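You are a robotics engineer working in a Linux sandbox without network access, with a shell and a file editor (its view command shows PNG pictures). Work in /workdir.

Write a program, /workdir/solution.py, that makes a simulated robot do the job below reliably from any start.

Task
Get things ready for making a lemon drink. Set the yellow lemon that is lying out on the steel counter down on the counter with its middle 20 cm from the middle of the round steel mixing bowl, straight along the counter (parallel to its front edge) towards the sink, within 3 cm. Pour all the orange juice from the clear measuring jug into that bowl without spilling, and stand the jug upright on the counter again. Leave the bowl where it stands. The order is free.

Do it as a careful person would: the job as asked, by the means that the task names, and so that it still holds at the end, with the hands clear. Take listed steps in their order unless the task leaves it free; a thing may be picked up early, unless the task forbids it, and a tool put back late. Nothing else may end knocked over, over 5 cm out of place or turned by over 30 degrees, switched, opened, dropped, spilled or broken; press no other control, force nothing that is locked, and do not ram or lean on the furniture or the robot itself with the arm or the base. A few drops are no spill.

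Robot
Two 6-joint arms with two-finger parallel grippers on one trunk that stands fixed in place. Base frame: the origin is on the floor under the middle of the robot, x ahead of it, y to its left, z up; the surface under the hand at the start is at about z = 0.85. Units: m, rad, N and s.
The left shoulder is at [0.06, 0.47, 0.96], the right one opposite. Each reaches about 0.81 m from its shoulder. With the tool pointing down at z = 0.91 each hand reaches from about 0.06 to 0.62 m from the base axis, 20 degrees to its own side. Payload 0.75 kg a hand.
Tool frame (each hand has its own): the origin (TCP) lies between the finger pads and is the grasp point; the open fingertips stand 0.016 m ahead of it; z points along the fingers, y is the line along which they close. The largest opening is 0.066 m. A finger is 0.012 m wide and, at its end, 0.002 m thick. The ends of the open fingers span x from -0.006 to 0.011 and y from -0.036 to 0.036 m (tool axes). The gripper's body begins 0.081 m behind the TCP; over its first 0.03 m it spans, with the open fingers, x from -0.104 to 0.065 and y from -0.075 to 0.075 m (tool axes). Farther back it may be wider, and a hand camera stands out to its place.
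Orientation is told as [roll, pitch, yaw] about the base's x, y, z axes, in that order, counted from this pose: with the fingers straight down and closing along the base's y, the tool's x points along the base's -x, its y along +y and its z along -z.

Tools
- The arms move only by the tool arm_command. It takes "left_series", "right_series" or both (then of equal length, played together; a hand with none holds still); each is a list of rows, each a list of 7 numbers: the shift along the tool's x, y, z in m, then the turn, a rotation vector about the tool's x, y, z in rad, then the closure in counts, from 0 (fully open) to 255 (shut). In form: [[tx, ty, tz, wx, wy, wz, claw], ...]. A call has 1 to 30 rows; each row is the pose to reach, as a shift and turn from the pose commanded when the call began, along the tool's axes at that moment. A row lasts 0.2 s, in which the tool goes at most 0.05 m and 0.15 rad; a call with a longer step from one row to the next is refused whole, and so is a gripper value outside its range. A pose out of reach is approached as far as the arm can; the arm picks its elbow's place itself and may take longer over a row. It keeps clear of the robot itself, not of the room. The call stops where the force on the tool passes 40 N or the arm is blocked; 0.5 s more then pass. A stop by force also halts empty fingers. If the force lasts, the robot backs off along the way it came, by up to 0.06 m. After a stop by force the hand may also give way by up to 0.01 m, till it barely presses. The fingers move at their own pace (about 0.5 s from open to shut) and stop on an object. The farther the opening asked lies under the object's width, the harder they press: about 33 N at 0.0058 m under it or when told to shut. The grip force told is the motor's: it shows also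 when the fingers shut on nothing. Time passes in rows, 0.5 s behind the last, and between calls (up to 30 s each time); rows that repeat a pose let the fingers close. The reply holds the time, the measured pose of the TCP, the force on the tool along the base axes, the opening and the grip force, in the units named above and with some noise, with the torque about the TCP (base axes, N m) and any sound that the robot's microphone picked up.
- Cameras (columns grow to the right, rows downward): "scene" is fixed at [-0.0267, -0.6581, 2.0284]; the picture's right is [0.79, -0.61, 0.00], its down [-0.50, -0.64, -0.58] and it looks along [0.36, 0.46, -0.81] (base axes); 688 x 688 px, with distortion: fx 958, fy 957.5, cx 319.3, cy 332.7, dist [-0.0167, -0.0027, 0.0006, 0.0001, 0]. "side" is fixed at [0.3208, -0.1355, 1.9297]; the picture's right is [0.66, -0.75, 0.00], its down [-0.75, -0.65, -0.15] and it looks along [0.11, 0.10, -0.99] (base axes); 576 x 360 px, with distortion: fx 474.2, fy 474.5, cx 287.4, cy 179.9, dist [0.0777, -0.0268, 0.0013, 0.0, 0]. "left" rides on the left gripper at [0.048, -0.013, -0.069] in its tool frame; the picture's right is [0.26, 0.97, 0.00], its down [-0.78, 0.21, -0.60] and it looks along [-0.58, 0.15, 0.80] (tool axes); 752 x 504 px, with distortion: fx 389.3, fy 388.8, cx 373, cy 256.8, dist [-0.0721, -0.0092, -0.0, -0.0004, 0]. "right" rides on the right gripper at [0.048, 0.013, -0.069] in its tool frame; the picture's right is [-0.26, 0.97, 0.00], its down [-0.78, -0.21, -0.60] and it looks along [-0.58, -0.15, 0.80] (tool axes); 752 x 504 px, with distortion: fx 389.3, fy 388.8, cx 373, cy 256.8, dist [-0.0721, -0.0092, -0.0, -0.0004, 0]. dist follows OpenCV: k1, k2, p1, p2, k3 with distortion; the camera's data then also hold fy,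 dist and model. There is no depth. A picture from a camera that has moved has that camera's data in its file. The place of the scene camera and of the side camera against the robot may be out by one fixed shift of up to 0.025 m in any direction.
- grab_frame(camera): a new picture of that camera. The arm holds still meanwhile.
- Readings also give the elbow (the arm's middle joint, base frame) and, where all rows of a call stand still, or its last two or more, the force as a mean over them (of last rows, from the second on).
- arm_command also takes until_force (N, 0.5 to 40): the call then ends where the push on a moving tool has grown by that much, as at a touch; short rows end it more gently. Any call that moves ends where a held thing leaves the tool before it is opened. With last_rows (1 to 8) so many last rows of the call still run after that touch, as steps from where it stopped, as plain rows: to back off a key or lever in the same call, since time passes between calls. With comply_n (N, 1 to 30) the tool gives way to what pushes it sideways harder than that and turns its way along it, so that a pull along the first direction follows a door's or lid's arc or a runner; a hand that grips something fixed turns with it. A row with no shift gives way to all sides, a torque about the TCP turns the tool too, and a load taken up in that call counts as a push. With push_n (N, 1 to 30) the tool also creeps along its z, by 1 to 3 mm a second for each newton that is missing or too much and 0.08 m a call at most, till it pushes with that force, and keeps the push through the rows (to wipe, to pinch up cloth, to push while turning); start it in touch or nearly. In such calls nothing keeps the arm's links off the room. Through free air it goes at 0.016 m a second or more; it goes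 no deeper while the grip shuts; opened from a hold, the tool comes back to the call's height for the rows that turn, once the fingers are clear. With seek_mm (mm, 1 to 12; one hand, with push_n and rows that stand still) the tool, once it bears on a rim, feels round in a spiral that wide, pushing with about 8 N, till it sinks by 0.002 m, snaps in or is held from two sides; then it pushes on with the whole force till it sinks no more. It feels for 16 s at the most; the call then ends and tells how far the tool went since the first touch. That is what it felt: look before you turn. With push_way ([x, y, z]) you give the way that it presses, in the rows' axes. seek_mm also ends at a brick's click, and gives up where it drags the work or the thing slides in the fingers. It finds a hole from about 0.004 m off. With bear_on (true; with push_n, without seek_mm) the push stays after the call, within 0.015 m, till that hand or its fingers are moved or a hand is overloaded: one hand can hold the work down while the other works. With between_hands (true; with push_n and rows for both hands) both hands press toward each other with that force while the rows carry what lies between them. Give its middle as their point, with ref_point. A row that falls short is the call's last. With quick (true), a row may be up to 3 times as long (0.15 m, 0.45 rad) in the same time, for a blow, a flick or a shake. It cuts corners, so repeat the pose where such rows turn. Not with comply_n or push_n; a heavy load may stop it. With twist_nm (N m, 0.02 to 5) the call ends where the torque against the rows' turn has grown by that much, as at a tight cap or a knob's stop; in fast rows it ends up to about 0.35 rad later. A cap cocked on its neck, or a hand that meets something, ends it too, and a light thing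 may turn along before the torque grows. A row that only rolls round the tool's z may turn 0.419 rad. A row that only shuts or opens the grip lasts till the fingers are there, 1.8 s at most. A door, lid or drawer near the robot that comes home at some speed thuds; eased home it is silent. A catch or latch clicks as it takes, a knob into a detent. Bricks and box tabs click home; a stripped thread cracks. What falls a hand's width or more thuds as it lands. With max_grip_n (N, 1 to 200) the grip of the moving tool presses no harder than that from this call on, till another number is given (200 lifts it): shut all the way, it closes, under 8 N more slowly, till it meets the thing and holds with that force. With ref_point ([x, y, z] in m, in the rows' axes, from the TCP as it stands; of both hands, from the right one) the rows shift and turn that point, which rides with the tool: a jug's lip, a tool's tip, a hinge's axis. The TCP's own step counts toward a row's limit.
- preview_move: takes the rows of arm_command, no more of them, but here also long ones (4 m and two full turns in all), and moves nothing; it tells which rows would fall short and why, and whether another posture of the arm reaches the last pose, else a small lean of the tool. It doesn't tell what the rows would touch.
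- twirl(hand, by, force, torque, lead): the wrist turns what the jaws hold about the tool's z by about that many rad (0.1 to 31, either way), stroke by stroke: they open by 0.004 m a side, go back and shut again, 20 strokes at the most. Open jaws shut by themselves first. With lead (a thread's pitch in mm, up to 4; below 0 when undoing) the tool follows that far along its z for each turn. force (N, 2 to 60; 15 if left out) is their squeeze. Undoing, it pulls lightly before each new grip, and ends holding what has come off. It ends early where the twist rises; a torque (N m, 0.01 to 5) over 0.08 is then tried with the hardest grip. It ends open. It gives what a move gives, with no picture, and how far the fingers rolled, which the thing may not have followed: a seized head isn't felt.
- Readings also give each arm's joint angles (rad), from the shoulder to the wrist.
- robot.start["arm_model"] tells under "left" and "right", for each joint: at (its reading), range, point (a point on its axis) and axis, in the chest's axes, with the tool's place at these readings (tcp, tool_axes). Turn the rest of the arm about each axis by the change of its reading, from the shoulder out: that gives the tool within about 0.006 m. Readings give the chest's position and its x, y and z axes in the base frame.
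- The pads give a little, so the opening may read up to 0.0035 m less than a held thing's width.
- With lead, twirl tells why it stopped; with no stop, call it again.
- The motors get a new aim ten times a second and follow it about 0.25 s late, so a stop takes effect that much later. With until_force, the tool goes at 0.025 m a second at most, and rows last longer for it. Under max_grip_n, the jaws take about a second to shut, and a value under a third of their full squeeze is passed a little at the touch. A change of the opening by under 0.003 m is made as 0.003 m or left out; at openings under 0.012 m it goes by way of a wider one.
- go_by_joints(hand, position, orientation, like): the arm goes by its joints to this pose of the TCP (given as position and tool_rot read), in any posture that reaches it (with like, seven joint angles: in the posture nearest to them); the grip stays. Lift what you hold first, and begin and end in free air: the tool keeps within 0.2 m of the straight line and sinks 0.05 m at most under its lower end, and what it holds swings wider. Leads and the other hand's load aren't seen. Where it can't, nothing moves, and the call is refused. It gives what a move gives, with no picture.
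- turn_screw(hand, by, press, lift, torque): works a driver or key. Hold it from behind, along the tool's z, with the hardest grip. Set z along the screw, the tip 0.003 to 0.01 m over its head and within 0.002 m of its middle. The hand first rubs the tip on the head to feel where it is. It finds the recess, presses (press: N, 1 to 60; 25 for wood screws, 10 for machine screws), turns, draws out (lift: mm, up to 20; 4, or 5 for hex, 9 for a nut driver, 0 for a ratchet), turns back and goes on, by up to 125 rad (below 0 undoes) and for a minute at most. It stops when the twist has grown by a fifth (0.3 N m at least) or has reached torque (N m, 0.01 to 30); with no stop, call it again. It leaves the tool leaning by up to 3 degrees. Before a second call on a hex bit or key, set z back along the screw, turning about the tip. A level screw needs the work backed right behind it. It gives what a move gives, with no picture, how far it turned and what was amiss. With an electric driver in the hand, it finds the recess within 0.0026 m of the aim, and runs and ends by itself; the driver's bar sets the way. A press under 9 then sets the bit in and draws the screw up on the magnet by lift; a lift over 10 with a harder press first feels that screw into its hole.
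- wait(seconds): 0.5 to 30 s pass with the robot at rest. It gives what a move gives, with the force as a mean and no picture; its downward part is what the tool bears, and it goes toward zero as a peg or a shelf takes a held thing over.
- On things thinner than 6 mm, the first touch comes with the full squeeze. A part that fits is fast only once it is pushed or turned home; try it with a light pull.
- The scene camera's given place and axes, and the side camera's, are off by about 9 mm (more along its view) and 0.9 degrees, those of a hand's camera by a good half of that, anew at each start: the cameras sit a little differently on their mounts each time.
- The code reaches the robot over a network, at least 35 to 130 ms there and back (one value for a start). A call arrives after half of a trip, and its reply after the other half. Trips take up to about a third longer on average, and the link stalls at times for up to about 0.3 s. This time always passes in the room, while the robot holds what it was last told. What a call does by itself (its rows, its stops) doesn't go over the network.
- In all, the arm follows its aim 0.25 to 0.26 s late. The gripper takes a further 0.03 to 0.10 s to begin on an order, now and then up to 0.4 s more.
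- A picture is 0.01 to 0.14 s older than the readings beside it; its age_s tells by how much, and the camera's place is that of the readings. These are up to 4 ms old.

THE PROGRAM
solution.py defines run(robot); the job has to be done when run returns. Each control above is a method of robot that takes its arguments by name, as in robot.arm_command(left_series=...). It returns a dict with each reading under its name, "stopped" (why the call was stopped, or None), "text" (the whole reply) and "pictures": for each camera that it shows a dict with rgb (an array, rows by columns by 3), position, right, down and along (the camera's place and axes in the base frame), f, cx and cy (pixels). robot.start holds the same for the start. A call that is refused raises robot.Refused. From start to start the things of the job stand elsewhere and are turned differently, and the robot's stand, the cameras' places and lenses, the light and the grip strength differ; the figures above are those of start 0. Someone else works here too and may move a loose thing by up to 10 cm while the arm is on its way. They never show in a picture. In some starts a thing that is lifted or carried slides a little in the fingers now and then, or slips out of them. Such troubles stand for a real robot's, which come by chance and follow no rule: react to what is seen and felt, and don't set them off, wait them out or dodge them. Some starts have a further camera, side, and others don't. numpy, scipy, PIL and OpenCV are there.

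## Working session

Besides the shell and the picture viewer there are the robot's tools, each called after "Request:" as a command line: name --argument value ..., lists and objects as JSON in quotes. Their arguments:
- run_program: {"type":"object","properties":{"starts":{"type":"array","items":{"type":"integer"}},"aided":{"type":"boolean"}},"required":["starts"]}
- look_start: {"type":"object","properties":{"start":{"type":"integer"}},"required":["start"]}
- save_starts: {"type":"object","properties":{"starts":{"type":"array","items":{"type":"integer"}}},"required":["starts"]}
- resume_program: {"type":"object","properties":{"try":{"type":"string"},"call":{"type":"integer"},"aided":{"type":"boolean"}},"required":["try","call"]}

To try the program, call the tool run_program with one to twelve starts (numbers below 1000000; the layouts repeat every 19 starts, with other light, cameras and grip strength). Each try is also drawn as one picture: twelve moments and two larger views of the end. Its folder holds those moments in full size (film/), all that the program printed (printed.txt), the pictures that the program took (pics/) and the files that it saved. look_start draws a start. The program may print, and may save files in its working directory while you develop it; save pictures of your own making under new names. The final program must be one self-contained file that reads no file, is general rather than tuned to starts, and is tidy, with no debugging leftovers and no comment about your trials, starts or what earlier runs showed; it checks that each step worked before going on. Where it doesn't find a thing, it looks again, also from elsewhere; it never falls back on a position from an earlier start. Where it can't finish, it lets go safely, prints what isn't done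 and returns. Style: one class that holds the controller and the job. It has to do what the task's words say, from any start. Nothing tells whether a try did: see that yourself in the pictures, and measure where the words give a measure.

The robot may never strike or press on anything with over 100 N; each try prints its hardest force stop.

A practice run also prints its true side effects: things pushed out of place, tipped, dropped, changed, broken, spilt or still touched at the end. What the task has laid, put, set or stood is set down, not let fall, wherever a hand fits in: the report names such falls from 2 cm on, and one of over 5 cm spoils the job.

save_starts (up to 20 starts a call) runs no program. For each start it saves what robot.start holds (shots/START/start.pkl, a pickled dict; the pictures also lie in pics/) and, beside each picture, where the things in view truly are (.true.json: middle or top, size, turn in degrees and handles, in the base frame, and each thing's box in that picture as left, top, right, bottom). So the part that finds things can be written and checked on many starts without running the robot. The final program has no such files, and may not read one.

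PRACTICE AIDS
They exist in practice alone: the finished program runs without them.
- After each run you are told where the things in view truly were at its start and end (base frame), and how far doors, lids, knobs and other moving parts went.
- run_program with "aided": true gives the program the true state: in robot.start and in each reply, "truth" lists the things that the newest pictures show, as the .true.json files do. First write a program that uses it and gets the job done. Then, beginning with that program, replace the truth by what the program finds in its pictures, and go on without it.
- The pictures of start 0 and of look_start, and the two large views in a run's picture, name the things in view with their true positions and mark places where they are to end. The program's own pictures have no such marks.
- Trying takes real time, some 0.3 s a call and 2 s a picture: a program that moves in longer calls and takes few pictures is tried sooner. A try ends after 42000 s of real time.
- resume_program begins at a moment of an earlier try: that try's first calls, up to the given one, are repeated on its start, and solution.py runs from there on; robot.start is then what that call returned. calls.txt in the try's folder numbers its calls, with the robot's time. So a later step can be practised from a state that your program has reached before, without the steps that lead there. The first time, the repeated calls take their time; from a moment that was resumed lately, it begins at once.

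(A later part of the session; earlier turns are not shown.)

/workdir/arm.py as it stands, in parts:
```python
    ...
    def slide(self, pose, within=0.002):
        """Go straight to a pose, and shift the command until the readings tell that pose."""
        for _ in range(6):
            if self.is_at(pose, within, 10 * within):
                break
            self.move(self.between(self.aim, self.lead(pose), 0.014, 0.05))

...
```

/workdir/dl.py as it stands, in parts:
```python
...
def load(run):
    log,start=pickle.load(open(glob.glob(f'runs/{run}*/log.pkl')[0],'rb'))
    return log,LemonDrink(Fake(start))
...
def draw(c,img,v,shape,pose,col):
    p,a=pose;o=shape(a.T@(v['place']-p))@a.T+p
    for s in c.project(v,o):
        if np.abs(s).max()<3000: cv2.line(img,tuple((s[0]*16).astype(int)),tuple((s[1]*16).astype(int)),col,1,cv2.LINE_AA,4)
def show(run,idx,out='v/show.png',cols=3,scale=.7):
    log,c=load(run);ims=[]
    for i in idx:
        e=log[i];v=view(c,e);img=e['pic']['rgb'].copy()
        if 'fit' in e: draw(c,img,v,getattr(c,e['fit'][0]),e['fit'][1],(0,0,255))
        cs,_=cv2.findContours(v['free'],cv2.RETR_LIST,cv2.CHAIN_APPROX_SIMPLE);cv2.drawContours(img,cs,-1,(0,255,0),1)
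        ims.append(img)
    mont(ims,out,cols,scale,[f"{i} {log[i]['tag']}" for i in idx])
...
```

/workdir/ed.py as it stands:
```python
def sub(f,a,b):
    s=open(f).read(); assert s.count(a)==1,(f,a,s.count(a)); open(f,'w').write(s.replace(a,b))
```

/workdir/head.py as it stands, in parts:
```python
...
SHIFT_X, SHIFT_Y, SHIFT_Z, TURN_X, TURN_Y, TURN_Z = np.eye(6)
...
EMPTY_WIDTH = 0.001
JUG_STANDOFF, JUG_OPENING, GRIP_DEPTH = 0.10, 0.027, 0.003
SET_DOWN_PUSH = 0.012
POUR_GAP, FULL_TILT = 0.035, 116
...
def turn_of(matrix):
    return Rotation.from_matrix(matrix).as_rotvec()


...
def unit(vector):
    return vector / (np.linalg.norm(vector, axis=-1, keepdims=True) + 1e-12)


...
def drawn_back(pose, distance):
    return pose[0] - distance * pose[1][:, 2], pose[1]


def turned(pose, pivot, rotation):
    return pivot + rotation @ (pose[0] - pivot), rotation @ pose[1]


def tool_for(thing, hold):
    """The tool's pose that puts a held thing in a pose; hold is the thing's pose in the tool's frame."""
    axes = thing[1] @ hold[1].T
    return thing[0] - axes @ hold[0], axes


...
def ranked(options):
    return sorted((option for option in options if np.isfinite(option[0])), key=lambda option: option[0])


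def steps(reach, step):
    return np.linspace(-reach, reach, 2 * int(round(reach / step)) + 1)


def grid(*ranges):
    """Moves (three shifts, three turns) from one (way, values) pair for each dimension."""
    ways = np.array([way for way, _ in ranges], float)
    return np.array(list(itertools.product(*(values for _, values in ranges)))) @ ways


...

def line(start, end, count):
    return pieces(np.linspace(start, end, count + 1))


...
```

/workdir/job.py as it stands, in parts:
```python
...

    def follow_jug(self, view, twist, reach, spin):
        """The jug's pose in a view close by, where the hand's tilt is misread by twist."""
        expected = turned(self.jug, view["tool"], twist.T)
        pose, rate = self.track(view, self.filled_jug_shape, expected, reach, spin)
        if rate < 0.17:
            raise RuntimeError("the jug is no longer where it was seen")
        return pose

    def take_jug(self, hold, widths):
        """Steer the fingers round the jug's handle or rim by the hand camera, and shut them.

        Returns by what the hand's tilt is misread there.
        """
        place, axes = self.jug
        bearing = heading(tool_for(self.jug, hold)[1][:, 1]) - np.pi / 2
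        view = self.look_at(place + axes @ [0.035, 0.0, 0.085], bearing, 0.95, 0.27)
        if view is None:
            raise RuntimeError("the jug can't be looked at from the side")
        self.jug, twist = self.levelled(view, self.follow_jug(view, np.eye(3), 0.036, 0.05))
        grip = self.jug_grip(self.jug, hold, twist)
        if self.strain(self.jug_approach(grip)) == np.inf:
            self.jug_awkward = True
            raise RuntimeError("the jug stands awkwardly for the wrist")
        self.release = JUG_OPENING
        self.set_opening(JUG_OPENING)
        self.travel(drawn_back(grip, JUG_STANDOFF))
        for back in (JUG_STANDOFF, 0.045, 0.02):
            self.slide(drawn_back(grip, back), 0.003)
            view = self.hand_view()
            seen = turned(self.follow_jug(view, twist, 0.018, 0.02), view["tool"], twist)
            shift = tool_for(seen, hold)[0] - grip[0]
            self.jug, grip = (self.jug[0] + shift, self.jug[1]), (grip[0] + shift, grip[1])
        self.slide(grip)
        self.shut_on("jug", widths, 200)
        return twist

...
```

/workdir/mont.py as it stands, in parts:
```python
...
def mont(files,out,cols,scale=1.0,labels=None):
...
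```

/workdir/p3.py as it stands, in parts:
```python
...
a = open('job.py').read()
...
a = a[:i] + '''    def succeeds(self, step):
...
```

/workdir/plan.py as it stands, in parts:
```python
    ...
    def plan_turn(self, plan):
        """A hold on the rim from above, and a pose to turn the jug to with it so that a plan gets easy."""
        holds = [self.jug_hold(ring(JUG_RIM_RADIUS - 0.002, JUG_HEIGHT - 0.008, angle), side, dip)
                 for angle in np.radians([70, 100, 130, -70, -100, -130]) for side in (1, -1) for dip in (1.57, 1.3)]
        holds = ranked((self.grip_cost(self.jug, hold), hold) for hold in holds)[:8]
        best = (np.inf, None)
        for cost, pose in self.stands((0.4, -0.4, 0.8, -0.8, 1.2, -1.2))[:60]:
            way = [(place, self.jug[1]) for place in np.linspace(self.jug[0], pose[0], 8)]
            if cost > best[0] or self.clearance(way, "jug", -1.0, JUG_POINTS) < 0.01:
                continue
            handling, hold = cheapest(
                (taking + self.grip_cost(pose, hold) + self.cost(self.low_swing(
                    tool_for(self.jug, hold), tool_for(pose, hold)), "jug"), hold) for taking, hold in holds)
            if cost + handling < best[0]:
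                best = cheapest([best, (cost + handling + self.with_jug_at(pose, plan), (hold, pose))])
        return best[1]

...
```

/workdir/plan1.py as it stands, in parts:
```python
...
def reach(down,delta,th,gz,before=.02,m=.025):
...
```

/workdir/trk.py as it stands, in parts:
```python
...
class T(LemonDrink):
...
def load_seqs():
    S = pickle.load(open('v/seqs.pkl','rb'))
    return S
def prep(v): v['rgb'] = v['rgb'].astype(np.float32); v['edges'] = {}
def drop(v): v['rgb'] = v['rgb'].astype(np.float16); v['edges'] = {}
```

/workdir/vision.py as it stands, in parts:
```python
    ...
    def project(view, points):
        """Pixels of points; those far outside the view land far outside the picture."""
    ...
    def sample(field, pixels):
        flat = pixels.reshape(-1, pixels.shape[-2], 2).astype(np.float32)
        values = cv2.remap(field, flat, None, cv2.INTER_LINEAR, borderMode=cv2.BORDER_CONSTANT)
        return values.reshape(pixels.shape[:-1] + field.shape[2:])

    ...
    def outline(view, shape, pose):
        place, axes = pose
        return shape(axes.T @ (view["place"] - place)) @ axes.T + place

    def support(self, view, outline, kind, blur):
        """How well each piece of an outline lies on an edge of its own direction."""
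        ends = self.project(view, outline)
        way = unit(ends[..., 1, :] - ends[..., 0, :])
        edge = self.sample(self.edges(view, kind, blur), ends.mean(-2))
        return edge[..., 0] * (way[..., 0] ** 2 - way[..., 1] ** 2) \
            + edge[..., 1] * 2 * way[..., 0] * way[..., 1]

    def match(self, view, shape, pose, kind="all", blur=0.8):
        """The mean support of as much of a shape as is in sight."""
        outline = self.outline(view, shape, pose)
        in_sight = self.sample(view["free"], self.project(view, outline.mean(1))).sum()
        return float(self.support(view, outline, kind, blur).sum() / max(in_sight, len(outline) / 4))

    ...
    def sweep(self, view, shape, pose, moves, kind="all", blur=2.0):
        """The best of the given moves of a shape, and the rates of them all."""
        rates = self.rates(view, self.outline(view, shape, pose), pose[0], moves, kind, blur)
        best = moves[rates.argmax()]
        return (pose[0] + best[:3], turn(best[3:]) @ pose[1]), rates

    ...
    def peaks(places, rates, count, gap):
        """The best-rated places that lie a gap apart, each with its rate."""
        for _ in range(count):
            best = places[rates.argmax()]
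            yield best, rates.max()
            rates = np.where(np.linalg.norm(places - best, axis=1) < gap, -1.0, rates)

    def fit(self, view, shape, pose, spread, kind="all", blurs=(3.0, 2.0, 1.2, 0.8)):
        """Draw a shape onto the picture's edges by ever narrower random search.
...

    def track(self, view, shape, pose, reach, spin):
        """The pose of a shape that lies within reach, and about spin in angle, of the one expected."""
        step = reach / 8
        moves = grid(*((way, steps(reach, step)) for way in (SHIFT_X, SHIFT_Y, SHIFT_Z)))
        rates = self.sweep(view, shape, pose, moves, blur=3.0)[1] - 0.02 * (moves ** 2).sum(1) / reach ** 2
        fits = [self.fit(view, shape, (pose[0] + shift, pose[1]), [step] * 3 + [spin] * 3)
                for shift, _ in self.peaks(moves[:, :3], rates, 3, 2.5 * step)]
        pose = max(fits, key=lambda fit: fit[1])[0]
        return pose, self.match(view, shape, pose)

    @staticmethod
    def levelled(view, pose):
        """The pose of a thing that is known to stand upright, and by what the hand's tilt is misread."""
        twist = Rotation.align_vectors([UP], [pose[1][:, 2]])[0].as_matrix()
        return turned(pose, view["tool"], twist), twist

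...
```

```bash
cd /workdir && cat seqs.py; echo ------; cat t21.py; echo -----; cat t22.py; echo ----; cat dl.py; cat brief.py; cat sm.sh
```

```text
from dl import *
import os
S=[]
for run in sorted(glob.glob('runs/01[0-9]_start*')+glob.glob('runs/0[2-9][0-9]_start*')):
    if not os.path.exists(run+'/log.pkl'): continue
    log,c=load(run[5:]);cur=None
    for i,e in enumerate(log):
        isfit=e['tag']=='view' and e.get('fit',('',))[0]=='filled_jug_shape'
        if isfit and e['read']['right_gripper_width']>.06:
            v=view(c,e);jug,twist=c.levelled(v,e['fit'][1]);cur=dict(run=run[5:],jug=jug,twist=twist,level=e['level'],views=[],side=v);S.append(cur)
        elif cur and (isfit or e['tag']=='pre') and e['read']['right_gripper_width']<.03 and e['truth']:
            v=view(c,e);c.state=e['read'];v['edges']={};v.pop('hsv');v['toolaxes']=c.pose()[1]
            v['true']=tjug(e);v['old']=e.get('fit',(0,None))[1];cur['views'].append(v)
        elif e['tag']=='shut': cur=None
S=[s for s in S if len(s['views'])==4 and s['views'][3]['old'] is None]
for s in S:
    s.pop('side')
    for v in s['views']: v['rgb']=v['rgb'].astype(np.float16)
    s['rim']=bool(s['views'][0]['toolaxes'][2,2]<-.9)
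pickle.dump(S,open('v/seqs.pkl','wb'));print(len(S),sum(s['rim'] for s in S))
------
from trk import *
c=T();S=load_seqs();part=int(sys.argv[1]);out={}
for n,s in enumerate(S):
    if n%2!=part: continue
    c.level=s['level'];v=s['views'][3];old=s['views'][2]['old']
    c.point=HANDLE_GRIP if not s['rim'] else old[1].T@(v['tool']-old[0])
    res=[];t=time.time()
    for k,v in enumerate(s['views']):
        prep(v);exp=turned(s['jug'],v['tool'],s['twist'].T)
        C=c.cands(v,c.dense,exp,.026,.02,12)
        o=s['views'][min(k,2)]['old'];C+=c.cands(v,c.dense,o,.008,.02,4)
        res.append(C);drop(v)
    out[n]=(c.point,res);print(n,round(time.time()-t),flush=True)
pickle.dump(out,open(f'v/cands{part}.pkl','wb'))
-----
from trk import *
c=T();S=load_seqs();A={**pickle.load(open('v/cands0.pkl','rb')),**pickle.load(open('v/cands1.pkl','rb'))};G={}
for n,s in enumerate(S):
    pt,res=A[n];V=s['views']
    H=lambda p,k:p[0]+p[1]@pt-(V[k]['true'][0]+V[k]['true'][1]@pt-V[0]['true'][0]-V[0]['true'][1]@pt)
    chains=[(r,[i]) for i,(r,p) in enumerate(res[0])]
    for k in (1,2,3):
        new=[]
        for j,(r,p) in enumerate(res[k]):
            new.append(max((sc+r-.01*np.sum((H(p,k)-H(res[k-1][ch[-1]][1],k-1))**2)/.005**2-.005*np.sum(turn_of(p[1]@res[k-1][ch[-1]][1][1].T)**2)/.03**2,ch+[j]) for sc,ch in chains))
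        chains=new
    sc,ch=max(chains);G[n]=(pt,[res[k][ch[k]][1] for k in range(4)])
    ax=V[3]['toolaxes'];f=lambda d:np.round(ax.T@d*1000).astype(int).tolist()
    g=G[n][1];exp=turned(s['jug'],V[0]['tool'],s['twist'].T)
    print(n,s['run'],'rim' if s['rim'] else '','rates',[round(res[k][ch[k]][0],2) for k in range(4)],'gap to top',[round(max(r for r,_ in res[k])-res[k][ch[k]][0],2) for k in range(4)],'\n     first',f(H(g[0],0)-H(exp,0)),'drift',[f(H(g[k],k)-H(g[k-1],k-1)) for k in(1,2,3)],'old err',[f(H(V[k]['old'],k)-H(g[k],k)) for k in range(3)])
pickle.dump(G,open('v/gt.pkl','wb'))
----
import pickle,sys,glob,numpy as np,cv2
exec(''.join(open(f).read() for f in ('head.py','arm.py','vision.py','plan.py','job.py')))
from mont import mont
np.set_printoptions(precision=3,suppress=True,linewidth=200)
mm=lambda v:np.round(np.array(v)*1000,1).tolist()
class Fake:
    def __init__(s,start): s.start=start
    def grab_frame(s,camera): return {'pictures':{camera:s.pic}}
def load(run):
    log,start=pickle.load(open(glob.glob(f'runs/{run}*/log.pkl')[0],'rb'))
    return log,LemonDrink(Fake(start))
def view(c,e):
    c.robot.pic=e['pic'];c.state=e['read'];c.mount=e['mount'];c.mount_rate=1;c.jug=e['jug'];c.lemon=e['lemon'];c.level=e['level'];c.bowl=e['bowl']
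    return c.hand_view() if e['cam']=='right' else c.develop(e['pic'])
def tjug(e):
    j=e['truth']['printed measuring jug'];y=np.radians(j['yaw']);c=np.array(j['centre'])-.0133*towards(y);c[2]=.85
    return c,about_z(y)
def tlem(e):
    L=e['truth']['lemon'];return np.array(L['centre']),about_z(np.radians(L['yaw']))
def draw(c,img,v,shape,pose,col):
    p,a=pose;o=shape(a.T@(v['place']-p))@a.T+p
    for s in c.project(v,o):
        if np.abs(s).max()<3000: cv2.line(img,tuple((s[0]*16).astype(int)),tuple((s[1]*16).astype(int)),col,1,cv2.LINE_AA,4)
def show(run,idx,out='v/show.png',cols=3,scale=.7):
    log,c=load(run);ims=[]
    for i in idx:
        e=log[i];v=view(c,e);img=e['pic']['rgb'].copy()
        if 'fit' in e: draw(c,img,v,getattr(c,e['fit'][0]),e['fit'][1],(0,0,255))
        cs,_=cv2.findContours(v['free'],cv2.RETR_LIST,cv2.CHAIN_APPROX_SIMPLE);cv2.drawContours(img,cs,-1,(0,255,0),1)
        ims.append(img)
    mont(ims,out,cols,scale,[f"{i} {log[i]['tag']}" for i in idx])
if __name__=='__main__':
    show(sys.argv[1],[int(a) for a in sys.argv[2:]])
import sys,glob,re
for d in sorted(glob.glob(f'runs/{sys.argv[1]}*')):
    try: L=open(d+'/dev.txt').read().splitlines()
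    except OSError: print(d,'no log'); continue
    f=lambda pat:[m.group(1) for l in L for m in [re.search(pat,l)] if m]
    gaps=[int(x) for x in f(r'gap \((-?\d+)')]
    lips=[max(abs(int(a)) for a in m.split(',')) for l in L if 'tip tilt' in l and int(l.split('tilt')[1].split()[0])>60 for m in re.findall(r"'lip', \[(.*?)\]",l)]
    print(d[5:],'L',int(d.split('start')[1])%19,'| jug w',f(r'took jug w (\S+)'),'wmin',min(f(r' w (0\.\d+)$') or ['-']),'nudge',f(r"took jug.*nudged', (.*)\)"),'stagedtilt',f(r'staged tilt (\d+)'),'gap',min(gaps or [0]),'lip',max(lips or [0]),'downtilt',f(r'down printed.*tilt (\d+)'),'| rates',min(f(r'track filled.*rate (\S+)') or ['-']),min(f(r'lemon_near.*, (0\.\d+)\)') or ['-']),'| lem',f(r"took lemon.*nudged', (\[.*?\])"),f(r"true miss', (\[.*?\])")[-1:],f(r'\] (FAILED.*|TURN.*|REGAIN.*|FLIP.*)'),f(r'END (.*)'))
#!/bin/sh
for d in /workdir/runs/$1*; do echo "== $d"; cat $d/printed.txt | cut -c1-200; grep -v "${2:-tip tilt}" $d/dev.txt | cut -c1-200; done
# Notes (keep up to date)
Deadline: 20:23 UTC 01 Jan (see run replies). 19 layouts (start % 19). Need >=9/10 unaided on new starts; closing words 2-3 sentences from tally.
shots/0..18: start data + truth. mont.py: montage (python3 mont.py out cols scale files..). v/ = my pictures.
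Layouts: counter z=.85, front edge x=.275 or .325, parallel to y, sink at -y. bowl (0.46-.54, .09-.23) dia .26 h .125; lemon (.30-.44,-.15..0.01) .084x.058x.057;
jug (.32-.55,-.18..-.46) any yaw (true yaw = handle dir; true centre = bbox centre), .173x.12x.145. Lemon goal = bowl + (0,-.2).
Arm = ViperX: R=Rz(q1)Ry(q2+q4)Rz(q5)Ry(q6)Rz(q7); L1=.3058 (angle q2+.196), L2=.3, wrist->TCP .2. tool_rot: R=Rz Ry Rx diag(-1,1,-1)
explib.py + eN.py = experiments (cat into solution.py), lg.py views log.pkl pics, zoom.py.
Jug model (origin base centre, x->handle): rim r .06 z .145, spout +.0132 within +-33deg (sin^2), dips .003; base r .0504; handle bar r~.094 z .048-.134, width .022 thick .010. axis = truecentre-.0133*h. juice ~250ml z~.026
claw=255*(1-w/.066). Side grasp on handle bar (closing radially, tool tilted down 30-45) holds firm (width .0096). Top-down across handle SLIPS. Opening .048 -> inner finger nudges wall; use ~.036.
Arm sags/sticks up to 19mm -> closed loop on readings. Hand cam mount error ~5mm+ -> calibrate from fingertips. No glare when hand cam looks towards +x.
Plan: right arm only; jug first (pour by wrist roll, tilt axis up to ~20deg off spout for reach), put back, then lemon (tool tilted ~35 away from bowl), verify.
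go_by_joints refuses out-of-reach poses; own joint interpolation as rows in explib.jgo
```

```bash
cd /workdir && cp head.py arm.py vision.py plan.py job.py dev.py bak/ && cat > p4.py <<'EOF'
from ed import sub
sub('vision.py','''    def track(self, view, shape, pose, reach, spin):
        """The pose of a shape that lies within reach, and about spin in angle, of the one expected."""
        step = reach / 8
        moves = grid(*((way, steps(reach, step)) for way in (SHIFT_X, SHIFT_Y, SHIFT_Z)))
        rates = self.sweep(view, shape, pose, moves, blur=3.0)[1] - 0.02 * (moves ** 2).sum(1) / reach ** 2
        fits = [self.fit(view, shape, (pose[0] + shift, pose[1]), [step] * 3 + [spin] * 3)
                for shift, _ in self.peaks(moves[:, :3], rates, 3, 2.5 * step)]
        pose = max(fits, key=lambda fit: fit[1])[0]
        return pose, self.match(view, shape, pose)
''','''    def in_sight(self, view, shape, pose):
        """The shape in finer pieces, without those that lie far out of sight; and the share that is kept."""
        pixels = self.project(view, halved(self.outline(view, shape, pose)).mean(1))
        nearest = np.clip(pixels, 0, np.array(view["free"].shape[::-1]) - 1)
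        kept = self.sample(cv2.dilate(view["free"], np.ones((41, 41))), nearest) > 0
        kept &= np.abs(pixels - nearest).max(1) < 70
        if not kept.any():
            raise RuntimeError("the thing looked for is out of sight")
        return (lambda eye: halved(shape(eye))[kept]), kept.mean()

    def candidates(self, view, shape, pose, reach, spin, count):
        """Poses, each with its rate, for a shape within reach, and about spin in angle, of the one expected."""
        shape, share = self.in_sight(view, shape, pose)
        along = unit(self.outline(view, shape, pose).mean((0, 1)) - view["place"])
        right = unit(np.cross(view["axes"][1], along))
        moves = grid(*((np.r_[way, 0, 0, 0], steps(reach, reach / parts))
                       for way, parts in ((right, 17), (np.cross(along, right), 13), (along, 6))))
        rates = self.sweep(view, shape, pose, moves, blur=3.0)[1] - 0.02 * (moves ** 2).sum(1) / reach ** 2
        fits = [self.fit(view, shape, (pose[0] + shift, pose[1]), [reach / 13] * 3 + [spin] * 3)
                for shift, _ in self.peaks(moves[:, :3], rates, count, reach / 5)]
        return [(pose, rate * share) for pose, rate in fits]

    def track(self, view, shape, pose, reach, spin):
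        """The best of those poses, and how well it matches."""
        pose = max(self.candidates(view, shape, pose, reach, spin, 5), key=lambda fit: fit[1])[0]
        return pose, self.match(view, shape, pose)
''')
sub('vision.py','''        in_sight = self.sample(view["free"], self.project(view, outline.mean(1))).sum()
        return float(self.support(view, outline, kind, blur).sum() / max(in_sight, len(outline) / 4))''','''        shown = self.sample(view["free"], self.project(view, outline.mean(1))).sum()
        return float(self.support(view, outline, kind, blur).sum() / max(shown, len(outline) / 4))''')
sub('head.py','''def line(start, end, count):''','''def halved(outline):
    middles = outline.mean(1)
    return np.vstack([np.stack([outline[:, 0], middles], 1), np.stack([middles, outline[:, 1]], 1)])


def line(start, end, count):''')
sub('head.py','JUG_STANDOFF, JUG_OPENING, GRIP_DEPTH = 0.10, 0.027, 0.003','JUG_STANDOFF, JUG_OPENING, GRIP_DEPTH = 0.10, 0.027, -0.002')
sub('plan.py','JUG_HEIGHT - 0.008, angle','JUG_HEIGHT - 0.013, angle')
sub('job.py','''    def follow_jug(self, view, twist, reach, spin):
        """The jug's pose in a view close by, where the hand's tilt is misread by twist."""
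        expected = turned(self.jug, view["tool"], twist.T)
        pose, rate = self.track(view, self.filled_jug_shape, expected, reach, spin)
        if rate < 0.17:
            raise RuntimeError("the jug is no longer where it was seen")
        return pose
''','''    def grip_guesses(self, guesses, slack, hold, twist):
        """Look at the jug from close by, where the hand's tilt is misread by twist.

        A guess is a cost and a place for the tool. Clear glass fits in several ways, so each new
        guess costs the more the farther it lies from those before. The best comes first.
        """
        view = self.hand_view()
        expected, options = turned(self.jug, view["tool"], twist.T), []
        for pose, rate in self.candidates(view, self.filled_jug_shape, expected, 0.026, 0.02, 12):
            if self.match(view, self.filled_jug_shape, pose) > JUG_MATCH:
                place = tool_for(turned(pose, view["tool"], twist), hold)[0]
                cost = min(cost + ((place - before) ** 2).sum() / slack ** 2 for cost, before in guesses)
                options.append((cost - rate, place))
        if not options:
            raise RuntimeError("the jug is no longer where it was seen")
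        return ranked(options)
''')
sub('job.py','''        self.jug, twist = self.levelled(view, self.follow_jug(view, np.eye(3), 0.036, 0.05))
''','''        pose, rate = self.track(view, self.filled_jug_shape, self.jug, 0.036, 0.05)
        if rate < JUG_MATCH:
            raise RuntimeError("the jug is no longer where it was seen")
        self.jug, twist = self.levelled(view, pose)
''')
sub('job.py','''        for back in (JUG_STANDOFF, 0.045, 0.02):
            self.slide(drawn_back(grip, back), 0.003)
            view = self.hand_view()
            seen = turned(self.follow_jug(view, twist, 0.018, 0.02), view["tool"], twist)
            shift = tool_for(seen, hold)[0] - grip[0]
''','''        guesses = [(0.0, grip[0])]
        for back, slack in ((JUG_STANDOFF, 0.2), (0.045, 0.05), (0.02, 0.05)):
            self.slide(drawn_back(grip, back), 0.003)
            guesses = self.grip_guesses(guesses, slack, hold, twist)
            shift = guesses[0][1] - grip[0]
''')
sub('head.py','''SET_DOWN_PUSH = 0.012''','''JUG_MATCH = 0.17
SET_DOWN_PUSH = 0.012''')
EOF
python3 p4.py && cat > t23.py <<'EOF'
from trk import *
class U(LemonDrink):
    def __init__(s): pass
    def hand_view(s): return s.v
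c=U();S=load_seqs();G=pickle.load(open('v/gt.pkl','rb'));part=int(sys.argv[1])
for n,s in enumerate(S):
    if n%2!=part: continue
    pt,g=G[n];c.level=s['level'];c.jug=s['jug'];tw=s['twist'];V=s['views'];t=time.time()
    ax=V[3]['toolaxes'];R=(tw@ax).T@c.jug[1];hold=(-R@pt,R)
    grip=tool_for(c.jug,hold)[0];guesses=[(0,grip)];out=[]
    for k,slack in enumerate((.2,.05,.05)):
        c.v=v=V[k];prep(v)
        try: guesses=c.grip_guesses(guesses,slack,hold,tw)
        except RuntimeError as e: out.append('none');drop(v);continue
        sh=guesses[0][1]-grip;grip=grip+sh;c.jug=(c.jug[0]+sh,c.jug[1])
        gt=tool_for(turned(g[k],v['tool'],tw),hold)[0]
        out.append((np.round(ax.T@(grip-gt)*1000).astype(int).tolist(),len(guesses),round(c.match(v,c.filled_jug_shape,g[k]),2)));drop(v)
    print(n,s['run'],'rim' if s['rim'] else '',out,round(time.time()-t),flush=True)
EOF
(OMP_NUM_THREADS=1 python3 t23.py 0 > a.txt 2>&1 &) ; OMP_NUM_THREADS=1 python3 t23.py 1 > b.txt 2>&1; sleep 25; cat a.txt b.txt
```

```text
0 012_start29  [([2, 0, -1], 12, 0.28), ([1, 0, -1], 12, 0.28), ([0, 0, 1], 12, 0.36)] 23
2 012_start32  [([-3, 0, 5], 12, 0.28), ([-10, 0, -2], 12, 0.32), ([-7, 0, -2], 12, 0.36)] 23
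4 012_start33  [([0, 0, 0], 9, 0.3), ([1, 0, -2], 12, 0.36), ([3, 1, -21], 12, 0.31)] 33
6 014_start33 rim [([-3, -1, 11], 12, 0.48), ([-3, 0, 26], 12, 0.46), ([-8, -3, 40], 12, 0.5)] 30
8 014_start51 rim [([0, 0, 0], 12, 0.61), ([0, 0, 0], 12, 0.6), ([-3, 2, -2], 12, 0.48)] 35
10 014_start52 rim [([-1, 0, 9], 12, 0.44), ([-3, 1, 25], 12, 0.49), ([-11, -3, 17], 12, 0.55)] 29
12 015_start39  [([1, 0, -2], 11, 0.33), ([0, 0, 0], 11, 0.37), ([0, 0, 0], 10, 0.35)] 30
14 015_start42  [([0, 0, 0], 11, 0.3), ([-4, -1, 4], 12, 0.4), ([-4, 0, 2], 12, 0.37)] 30
16 015_start46  [([0, 0, 0], 12, 0.51), ([0, 0, 0], 12, 0.48), ([0, 0, 0], 12, 0.44)] 18
18 015_start53  [([2, 1, -3], 12, 0.34), ([0, 0, 0], 12, 0.38), ([1, 0, -1], 12, 0.42)] 30
20 015_start56  [([1, 0, -1], 12, 0.34), ([1, 0, -2], 12, 0.32), ([0, 0, 0], 12, 0.36)] 26
22 016_start39  [([1, 0, -2], 12, 0.36), ([0, 0, 1], 9, 0.32), ([1, 0, -1], 10, 0.35)] 30
1 012_start32 rim [([-1, 0, 1], 12, 0.59), ([0, 0, 0], 10, 0.56), ([0, 0, 0], 12, 0.58)] 31
3 012_start33  [([0, 0, 0], 11, 0.38), ([0, 0, 0], 12, 0.42), ([0, 0, 0], 12, 0.43)] 29
5 012_start38  [([0, 0, -1], 12, 0.26), ([0, 0, 0], 12, 0.35), ([0, 0, 0], 12, 0.33)] 22
7 014_start33  [([1, 0, -1], 11, 0.29), ([1, 0, -1], 12, 0.4), ([0, 0, 0], 12, 0.4)] 32
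9 014_start51  [([-12, -1, 21], 12, 0.41), ([-17, -2, 19], 10, 0.36), ([-13, -2, 10], 9, 0.39)] 28
11 014_start52  [([0, 0, 0], 10, 0.3), ([0, 0, 1], 12, 0.34), ([0, 0, 1], 11, 0.33)] 31
13 015_start40  [([0, 0, 0], 11, 0.29), ([0, 0, 0], 9, 0.34), ([1, 0, -1], 12, 0.36)] 32
15 015_start44  [([1, 0, -2], 9, 0.26), ([1, 0, -1], 11, 0.29), ([0, 0, 0], 11, 0.3)] 29
17 015_start49  [([0, 0, 0], 12, 0.44), ([0, 0, 0], 12, 0.4), ([1, 0, -1], 12, 0.42)] 25
19 015_start55  [([-10, -2, 16], 12, 0.33), ([-12, -3, 21], 11, 0.23), ([-3, -1, 3], 11, 0.21)] 21
21 015_start57  [([0, 0, 0], 12, 0.28), ([2, -1, 0], 12, 0.31), ([0, 0, 0], 12, 0.35)] 20
23 016_start56  [([0, 0, -1], 12, 0.29), ([-1, 0, 1], 9, 0.3), ([1, 0, -1], 11, 0.29)] 28
```

```bash
cd /workdir && cat > t24.py <<'EOF'
from trk import *
class U(LemonDrink):
    def __init__(s): pass
    def hand_view(s): return s.v
    def candidates(s,*a):
        s.last=r=super().candidates(*a); return r
c=U();S=load_seqs();G=pickle.load(open('v/gt.pkl','rb'));ims=[];lab=[]
for n in map(int,sys.argv[1:]):
    s=S[n];pt,g=G[n];c.level=s['level'];c.jug=s['jug'];tw=s['twist'];V=s['views'];t=time.time()
    ax=V[3]['toolaxes'];R=(tw@ax).T@c.jug[1];hold=(-R@pt,R)
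    grip=tool_for(c.jug,hold)[0];guesses=[(0,grip)];out=[]
    for k,slack in enumerate((.2,.05,.05)):
        c.v=v=V[k];prep(v);exp=turned(c.jug,v['tool'],tw.T)
        guesses=c.grip_guesses(guesses,slack,hold,tw)
        sh=guesses[0][1]-grip;grip=grip+sh;c.jug=(c.jug[0]+sh,c.jug[1])
        pl=lambda p:tool_for(turned(p,v['tool'],tw),hold)[0]
        gt=pl(g[k]);f=lambda d:np.round(ax.T@d*1000).astype(int).tolist()
        rot=lambda p:np.degrees(ax.T@turn_of(p[1]@exp[1].T)).round(1).tolist()
        sh,share=c.in_sight(v,c.filled_jug_shape,exp)
        print(n,k,'gt rate',round(c.support(v,c.outline(v,sh,g[k]),'all',.8).mean()*share,3),'rot',rot(g[k]),'exp',f(pl(exp)-gt),'chosen',f(grip-gt))
        for p,r in sorted(c.last,key=lambda a:-a[1])[:5]: print('     ',round(r,3),f(pl(p)-gt),rot(p))
        p=min(c.last,key=lambda a:np.linalg.norm(pl(a[0])-grip))[0]
        img=np.clip(v['rgb'],0,255).astype(np.uint8).copy();draw(c,img,v,c.filled_jug_shape,g[k],(0,200,0));draw(c,img,v,c.filled_jug_shape,p,(255,0,0));ims.append(img);lab.append(f'{n} {k}')
        drop(v)
mont(ims,'v/show.png',3,.8,lab)
EOF
python3 t24.py 9 19 2
```

```text
9 0 gt rate 0.16 rot [-1.2, 1.5, 1.2] exp [-7, -8, 1] chosen [-12, -1, 21]
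      0.175 [-15, -1, 25] [-0.5, 1.4, 1.4]
      0.173 [-12, -1, 21] [-0.3, 1.4, 1.6]
      0.167 [-11, 0, 19] [0.3, 1.4, 2.0]
      0.161 [2, 0, -3] [-0.6, 1.5, 1.7]
      0.16 [0, 0, 0] [-1.2, 1.4, 1.2]
9 1 gt rate 0.108 rot [-1.2, 0.7, 1.7] exp [-15, -1, 20] chosen [-17, -2, 19]
      0.086 [-12, 0, -4] [-1.1, -0.2, 1.7]
      0.085 [-10, -2, 13] [-1.1, 0.0, 1.2]
      0.083 [-7, -2, 9] [-1.0, -0.4, 1.4]
      0.076 [-13, -2, 15] [-0.2, 0.0, 1.0]
      0.073 [-17, -2, 19] [-0.5, -0.3, 0.7]
9 2 gt rate 0.104 rot [-1.6, -1.3, 1.5] exp [-17, -2, 19] chosen [-13, -2, 10]
      0.102 [-1, 0, 1] [-1.8, -0.8, 1.3]
      0.079 [-13, -2, 10] [0.4, -0.7, 1.1]
      0.079 [-17, -2, 14] [-0.7, -0.0, 0.3]
      0.075 [-19, -2, 17] [-1.4, -0.3, 0.6]
      0.075 [-9, -1, 9] [-0.4, 0.3, 0.8]
19 0 gt rate 0.114 rot [0.7, 1.4, 0.3] exp [-6, 3, 6] chosen [-10, -2, 16]
      0.132 [-12, -2, 19] [0.2, 1.2, -0.6]
      0.131 [-10, -2, 16] [0.2, 1.2, -0.6]
      0.131 [-16, -5, 29] [0.2, 1.3, -0.1]
      0.131 [-13, -4, 24] [0.2, 1.4, -0.0]
      0.127 [-8, -3, 14] [0.3, 1.3, -0.2]
19 1 gt rate 0.065 rot [0.6, -0.7, -0.1] exp [-10, -1, 17] chosen [-12, -3, 21]
      0.065 [0, 0, 0] [0.5, -0.6, -0.2]
      0.06 [-14, -1, -5] [0.3, -0.1, -0.5]
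      0.059 [-4, 0, 0] [-0.0, -0.1, -0.5]
      0.058 [-12, 0, -5] [0.1, -0.0, -0.4]
      0.057 [-14, -3, 16] [0.8, -0.2, -1.5]
19 2 gt rate 0.058 rot [0.2, 0.1, -0.2] exp [-8, -2, 12] chosen [-3, -1, 3]
      0.062 [-3, -1, 3] [-0.3, 0.1, -0.7]
      0.061 [-5, -1, 5] [-0.0, -0.1, -1.1]
      0.06 [-5, -1, 5] [-0.0, 0.1, -1.0]
      0.059 [0, 0, 1] [-0.0, 0.5, -0.0]
      0.058 [1, 1, -1] [-0.5, -0.1, 0.4]
2 0 gt rate 0.105 rot [-1.0, -0.7, 1.5] exp [-9, -1, 5] chosen [-3, 0, 5]
      0.113 [-3, 0, 5] [-0.9, -0.8, 1.3]
      0.105 [0, 0, 0] [-1.0, -0.7, 1.5]
      0.105 [-18, 6, 28] [-0.2, -0.2, 1.4]
      0.1 [4, -2, -9] [-0.9, -0.9, 0.9]
      0.096 [-14, 6, 20] [-1.2, -1.0, 0.4]
2 1 gt rate 0.082 rot [-0.1, 0.4, 1.6] exp [-8, -5, 2] chosen [-10, 0, -2]
      0.084 [-10, 0, -2] [-1.5, -2.2, 1.4]
      0.083 [1, 0, 2] [-1.4, -0.5, 1.5]
      0.083 [0, 0, 0] [0.1, 0.3, 1.6]
      0.079 [0, 0, 0] [-0.6, 0.1, 0.9]
      0.078 [-13, 0, -3] [-0.9, -0.8, 1.6]
2 2 gt rate 0.097 rot [-1.0, -0.7, 2.0] exp [-10, -3, -5] chosen [-7, 0, -2]
      0.099 [0, 0, 0] [-0.9, -0.8, 2.0]
      0.099 [-2, 0, 1] [-2.3, -0.4, 1.3]
      0.099 [1, 0, -1] [-0.3, -0.6, 2.3]
      0.092 [-7, 0, -2] [-1.8, -0.9, 1.4]
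      0.088 [-6, 0, -3] [-0.6, -1.0, 2.2]
```

View /workdir/v/show.png

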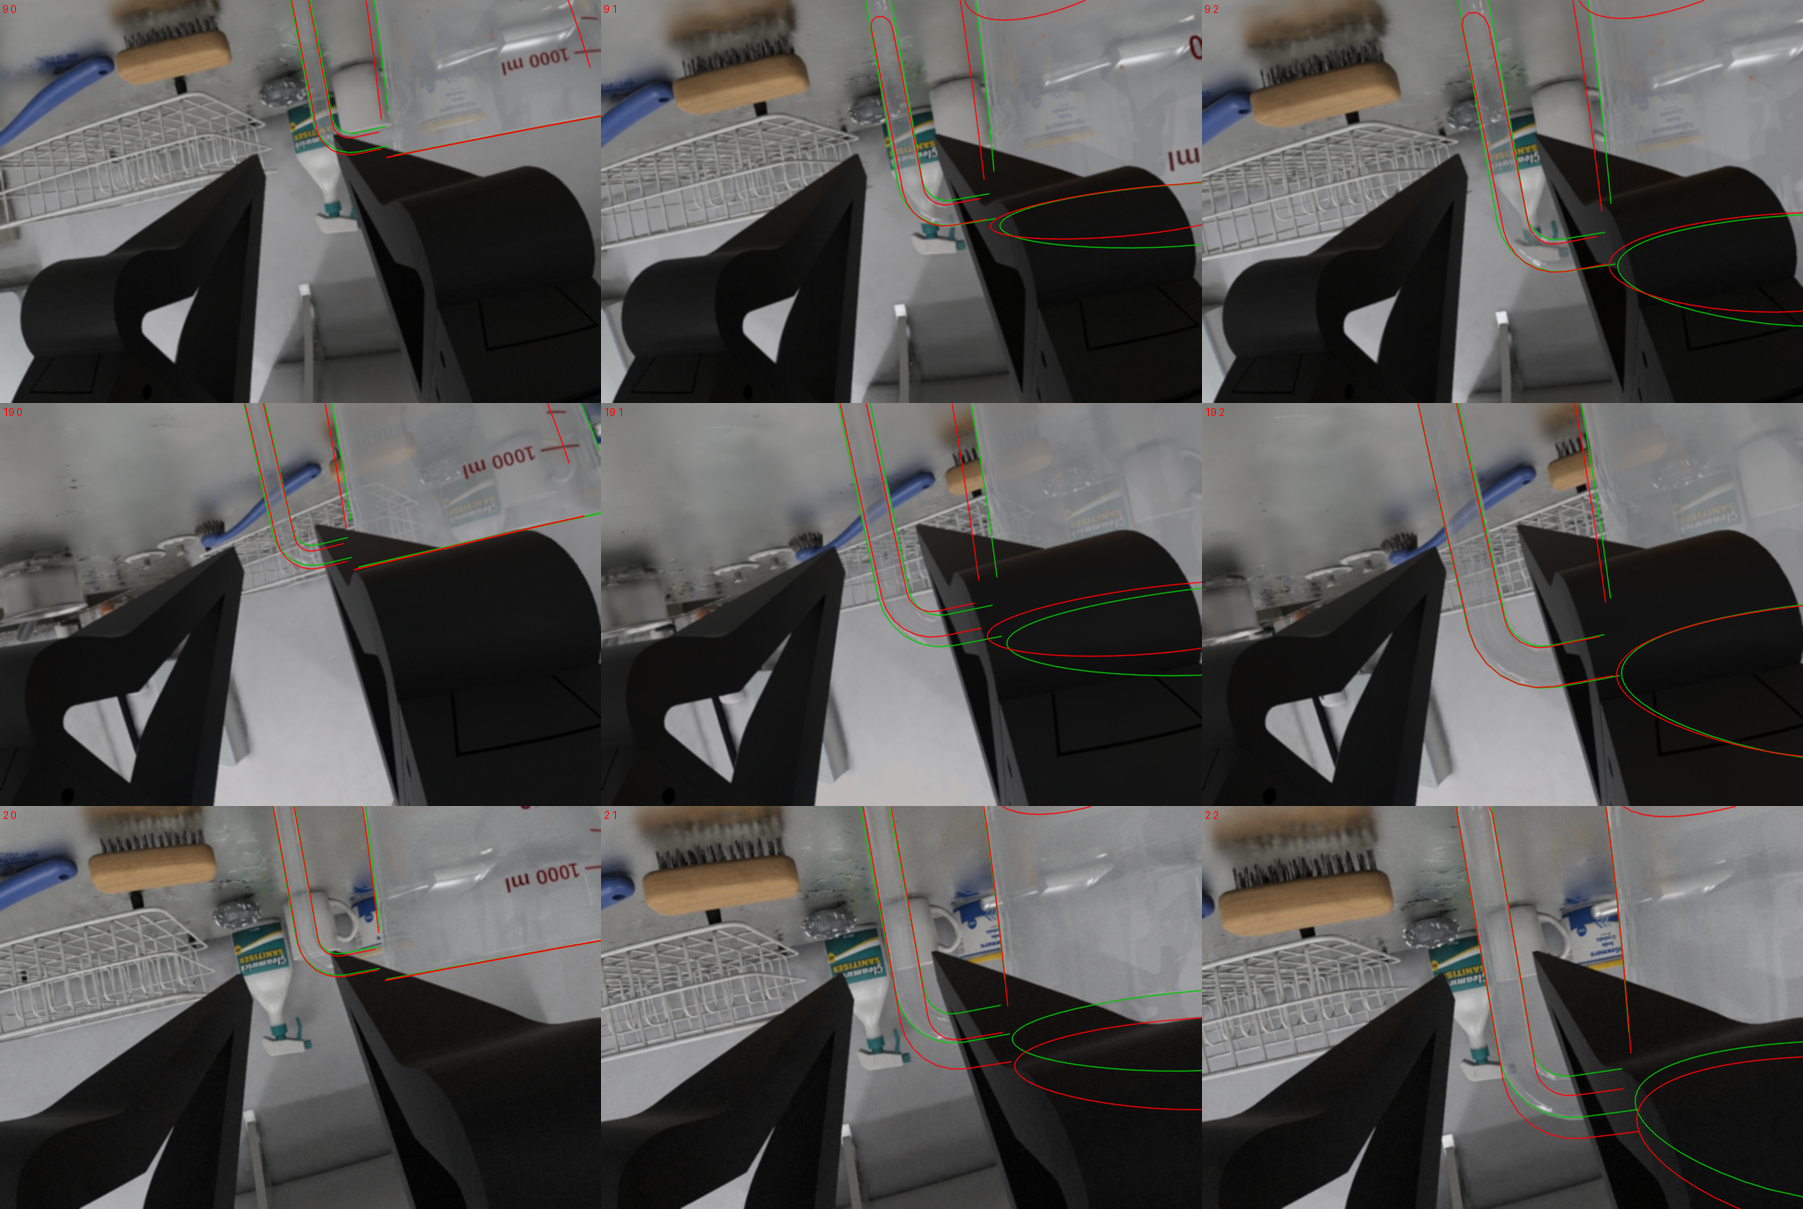

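```bash
cd /workdir && cat > p5.py <<'EOF'
from ed import sub
sub('vision.py','''    def candidates(self, view, shape, pose, reach, spin, count):
        """Poses, each with its rate, for a shape within reach, and about spin in angle, of the one expected."""
''','''    def candidates(self, view, shape, pose, reach, spin, count):
        """Poses, each with its rate, for a shape that is off the one expected by about spin in angle.

        reach tells how far it may be off to the right, downward and along the line of sight.
        """
''')
sub('vision.py','''        moves = grid(*((np.r_[way, 0, 0, 0], steps(reach, reach / parts))
                       for way, parts in ((right, 17), (np.cross(along, right), 13), (along, 6))))
        rates = self.sweep(view, shape, pose, moves, blur=3.0)[1] - 0.02 * (moves ** 2).sum(1) / reach ** 2
        fits = [self.fit(view, shape, (pose[0] + shift, pose[1]), [reach / 13] * 3 + [spin] * 3)
                for shift, _ in self.peaks(moves[:, :3], rates, count, reach / 5)]
''','''        shares = np.array(list(itertools.product(steps(1, 1 / 17), steps(1, 1 / 12), steps(1, 1 / 4))))
        shifts = shares * reach @ [right, np.cross(along, right), along]
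        rates = self.sweep(view, shape, pose, np.hstack([shifts, 0 * shifts]), blur=3.0)[1]
        fits = [self.fit(view, shape, (pose[0] + shift, pose[1]), [reach[0] / 13] * 3 + [spin] * 3)
                for shift, _ in self.peaks(shifts, rates - 0.02 * (shares ** 2).sum(1), count, reach[0] / 5)]
''')
sub('vision.py','''self.candidates(view, shape, pose, reach, spin, 5)''','''self.candidates(view, shape, pose, [reach] * 3, spin, 5)''')
sub('job.py','expected, 0.026, 0.02, 12)','expected, [0.026, 0.02, 0.012], 0.02, 12)')
sub('job.py','''                cost = min(cost + ((place - before) ** 2).sum() / slack ** 2 for cost, before in guesses)
''','''                cost = min(cost + (((place - before) @ self.aim[1] / slack) ** 2).sum() for cost, before in guesses)
''')
sub('job.py','((JUG_STANDOFF, 0.2), (0.045, 0.05), (0.02, 0.05))','((JUG_STANDOFF, [0.1, 0.25, 0.06]), (0.045, 0.05), (0.02, 0.05))')
for f in ('t23.py','t24.py'):
    sub(f,'enumerate((.2,.05,.05))','enumerate(([.1,.25,.06],.05,.05))')
    sub(f,'grip=tool_for(c.jug,hold)[0];','c.aim=(0,ax);grip=tool_for(c.jug,hold)[0];')
EOF
python3 p5.py; (OMP_NUM_THREADS=1 python3 t23.py 0 > a.txt 2>&1 &) ; OMP_NUM_THREADS=1 python3 t23.py 1 > b.txt 2>&1; sleep 25; cat a.txt b.txt
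```

```text
0 012_start29  [([2, 0, -1], 11, 0.28), ([0, 0, 0], 12, 0.28), ([0, 0, 1], 12, 0.36)] 23
2 012_start32  [([-3, 0, 4], 9, 0.28), ([-5, 0, 0], 12, 0.32), ([0, 0, 0], 12, 0.36)] 23
4 012_start33  [([0, 0, 0], 9, 0.3), ([1, 0, -3], 12, 0.36), ([1, 0, -12], 12, 0.31)] 29
6 014_start33 rim [([0, 0, 0], 12, 0.48), ([1, -6, 2], 12, 0.46), ([1, -5, 12], 12, 0.5)] 28
8 014_start51 rim [([2, -4, -3], 12, 0.61), ([1, 0, 0], 11, 0.6), ([-2, -2, 1], 12, 0.48)] 30
10 014_start52 rim [([1, 1, 0], 12, 0.44), ([0, 0, 0], 12, 0.49), ([-3, -1, 4], 11, 0.55)] 25
12 015_start39  [([-2, -1, 5], 12, 0.33), ([0, 0, 1], 11, 0.37), ([0, 0, 0], 10, 0.35)] 29
14 015_start42  [([0, 0, 0], 11, 0.3), ([-4, -1, 4], 12, 0.4), ([-4, 0, 2], 12, 0.37)] 28
16 015_start46  [([0, 0, 0], 12, 0.51), ([0, 0, 0], 12, 0.48), ([0, 0, 0], 12, 0.44)] 17
18 015_start53  [([0, 0, -3], 12, 0.34), ([0, 0, 0], 12, 0.38), ([0, 0, 0], 12, 0.42)] 27
20 015_start56  [([2, 0, -5], 12, 0.34), ([2, 0, -2], 12, 0.32), ([0, 0, 0], 12, 0.36)] 25
22 016_start39  [([0, 0, 0], 12, 0.36), ([0, 0, 0], 11, 0.32), ([1, 0, -1], 10, 0.35)] 27
1 012_start32 rim [([0, 0, 0], 12, 0.59), ([-1, 0, 2], 10, 0.56), ([0, 0, 0], 12, 0.58)] 31
3 012_start33  [([1, 0, -2], 10, 0.38), ([1, 0, -1], 12, 0.42), ([0, 0, 0], 12, 0.43)] 27
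5 012_start38  [([-1, 0, 2], 12, 0.26), ([0, 0, 0], 12, 0.35), ([0, 0, 0], 12, 0.33)] 20
7 014_start33  [([2, 0, -1], 11, 0.29), ([1, 0, -1], 12, 0.4), ([0, 0, 0], 12, 0.4)] 30
9 014_start51  [([0, 0, -1], 12, 0.41), ([0, 0, 0], 12, 0.36), ([0, 0, 0], 12, 0.39)] 21
11 014_start52  [([0, 0, 0], 9, 0.3), ([0, 0, 0], 12, 0.34), ([0, 0, 0], 12, 0.33)] 29
13 015_start40  [([0, 0, 0], 10, 0.29), ([1, 0, -1], 10, 0.34), ([1, 0, -1], 12, 0.36)] 30
15 015_start44  [([3, 1, -6], 8, 0.26), ([4, 0, -3], 9, 0.29), ([0, 0, 0], 10, 0.3)] 26
17 015_start49  [([0, 0, 0], 11, 0.44), ([1, 0, -1], 12, 0.4), ([1, 0, -1], 12, 0.42)] 22
19 015_start55  [([-6, -2, 7], 12, 0.33), ([0, 0, 0], 11, 0.23), ([1, 1, -1], 11, 0.21)] 16
21 015_start57  [([0, 0, 0], 10, 0.28), ([2, 0, -1], 12, 0.31), ([0, 0, 0], 12, 0.35)] 18
23 016_start56  [([2, 0, -2], 12, 0.29), ([0, 0, 0], 9, 0.3), ([4, 0, -3], 10, 0.29)] 27
```

```bash
cd /workdir && python3 t24.py 4 6
```

```text
4 0 gt rate 0.187 rot [-1.0, -0.7, 0.9] exp [5, -23, 3] chosen [0, 0, 0]
      0.187 [0, 0, 0] [-1.0, -0.7, 0.9]
      0.186 [0, 0, 2] [-0.9, -0.4, 0.8]
      0.182 [-2, -1, 3] [-0.3, -0.1, 1.7]
      0.178 [3, 2, 8] [0.0, -1.0, -1.0]
      0.177 [0, 1, 5] [-0.5, 0.2, 0.3]
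4 1 gt rate 0.2 rot [-1.4, 0.9, 1.3] exp [-4, 6, -1] chosen [1, 0, -3]
      0.209 [1, 0, -3] [-2.8, 1.0, 0.4]
      0.209 [1, 0, -3] [-2.9, 1.0, 0.4]
      0.202 [1, 0, -1] [-2.0, 1.0, 0.9]
      0.201 [0, 0, -1] [-1.7, 1.0, 1.1]
      0.199 [0, 0, 0] [-1.3, 1.0, 1.4]
4 2 gt rate 0.129 rot [1.4, 2.3, 1.5] exp [6, -3, -18] chosen [1, 0, -12]
      0.147 [3, 0, -3] [2.3, -1.2, 2.2]
      0.145 [2, 0, -3] [2.2, -0.4, 2.3]
      0.138 [6, 1, -5] [1.6, -1.9, 1.3]
      0.138 [6, 1, -5] [1.5, -1.9, 1.2]
      0.13 [10, 1, -8] [0.5, -3.2, 0.2]
6 0 gt rate 0.27 rot [3.2, -0.1, 0.1] exp [9, 11, -2] chosen [0, 0, 0]
      0.285 [-1, -1, 10] [-1.8, -2.7, 1.2]
      0.279 [-2, -1, 11] [-1.5, -2.7, 0.6]
      0.268 [0, 0, 0] [3.2, -0.1, 0.1]
      0.268 [0, 0, 0] [3.2, -0.1, 0.2]
      0.266 [0, 0, 0] [3.2, -0.1, 0.3]
6 1 gt rate 0.173 rot [3.3, 0.2, -0.3] exp [-1, -1, -1] chosen [1, -6, 2]
      0.229 [1, -6, 2] [0.5, -0.5, -1.0]
      0.2 [-3, -1, 1] [-2.0, -3.1, -0.3]
      0.189 [-3, -8, 11] [-1.5, -0.6, -0.6]
      0.169 [1, 1, 0] [3.5, -0.1, 0.3]
      0.168 [-1, -3, 0] [2.2, 1.1, 0.9]
6 2 gt rate 0.172 rot [3.6, -0.0, -1.3] exp [1, -7, 3] chosen [1, -5, 12]
      0.208 [1, -5, 12] [0.2, -1.7, -0.6]
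      0.163 [2, 0, 0] [3.5, -0.0, 0.8]
      0.157 [0, -1, 0] [3.2, 0.4, -0.4]
      0.157 [0, -1, 1] [3.2, 0.4, -0.5]
      0.151 [-4, -4, 2] [1.8, 2.2, -0.4]
```

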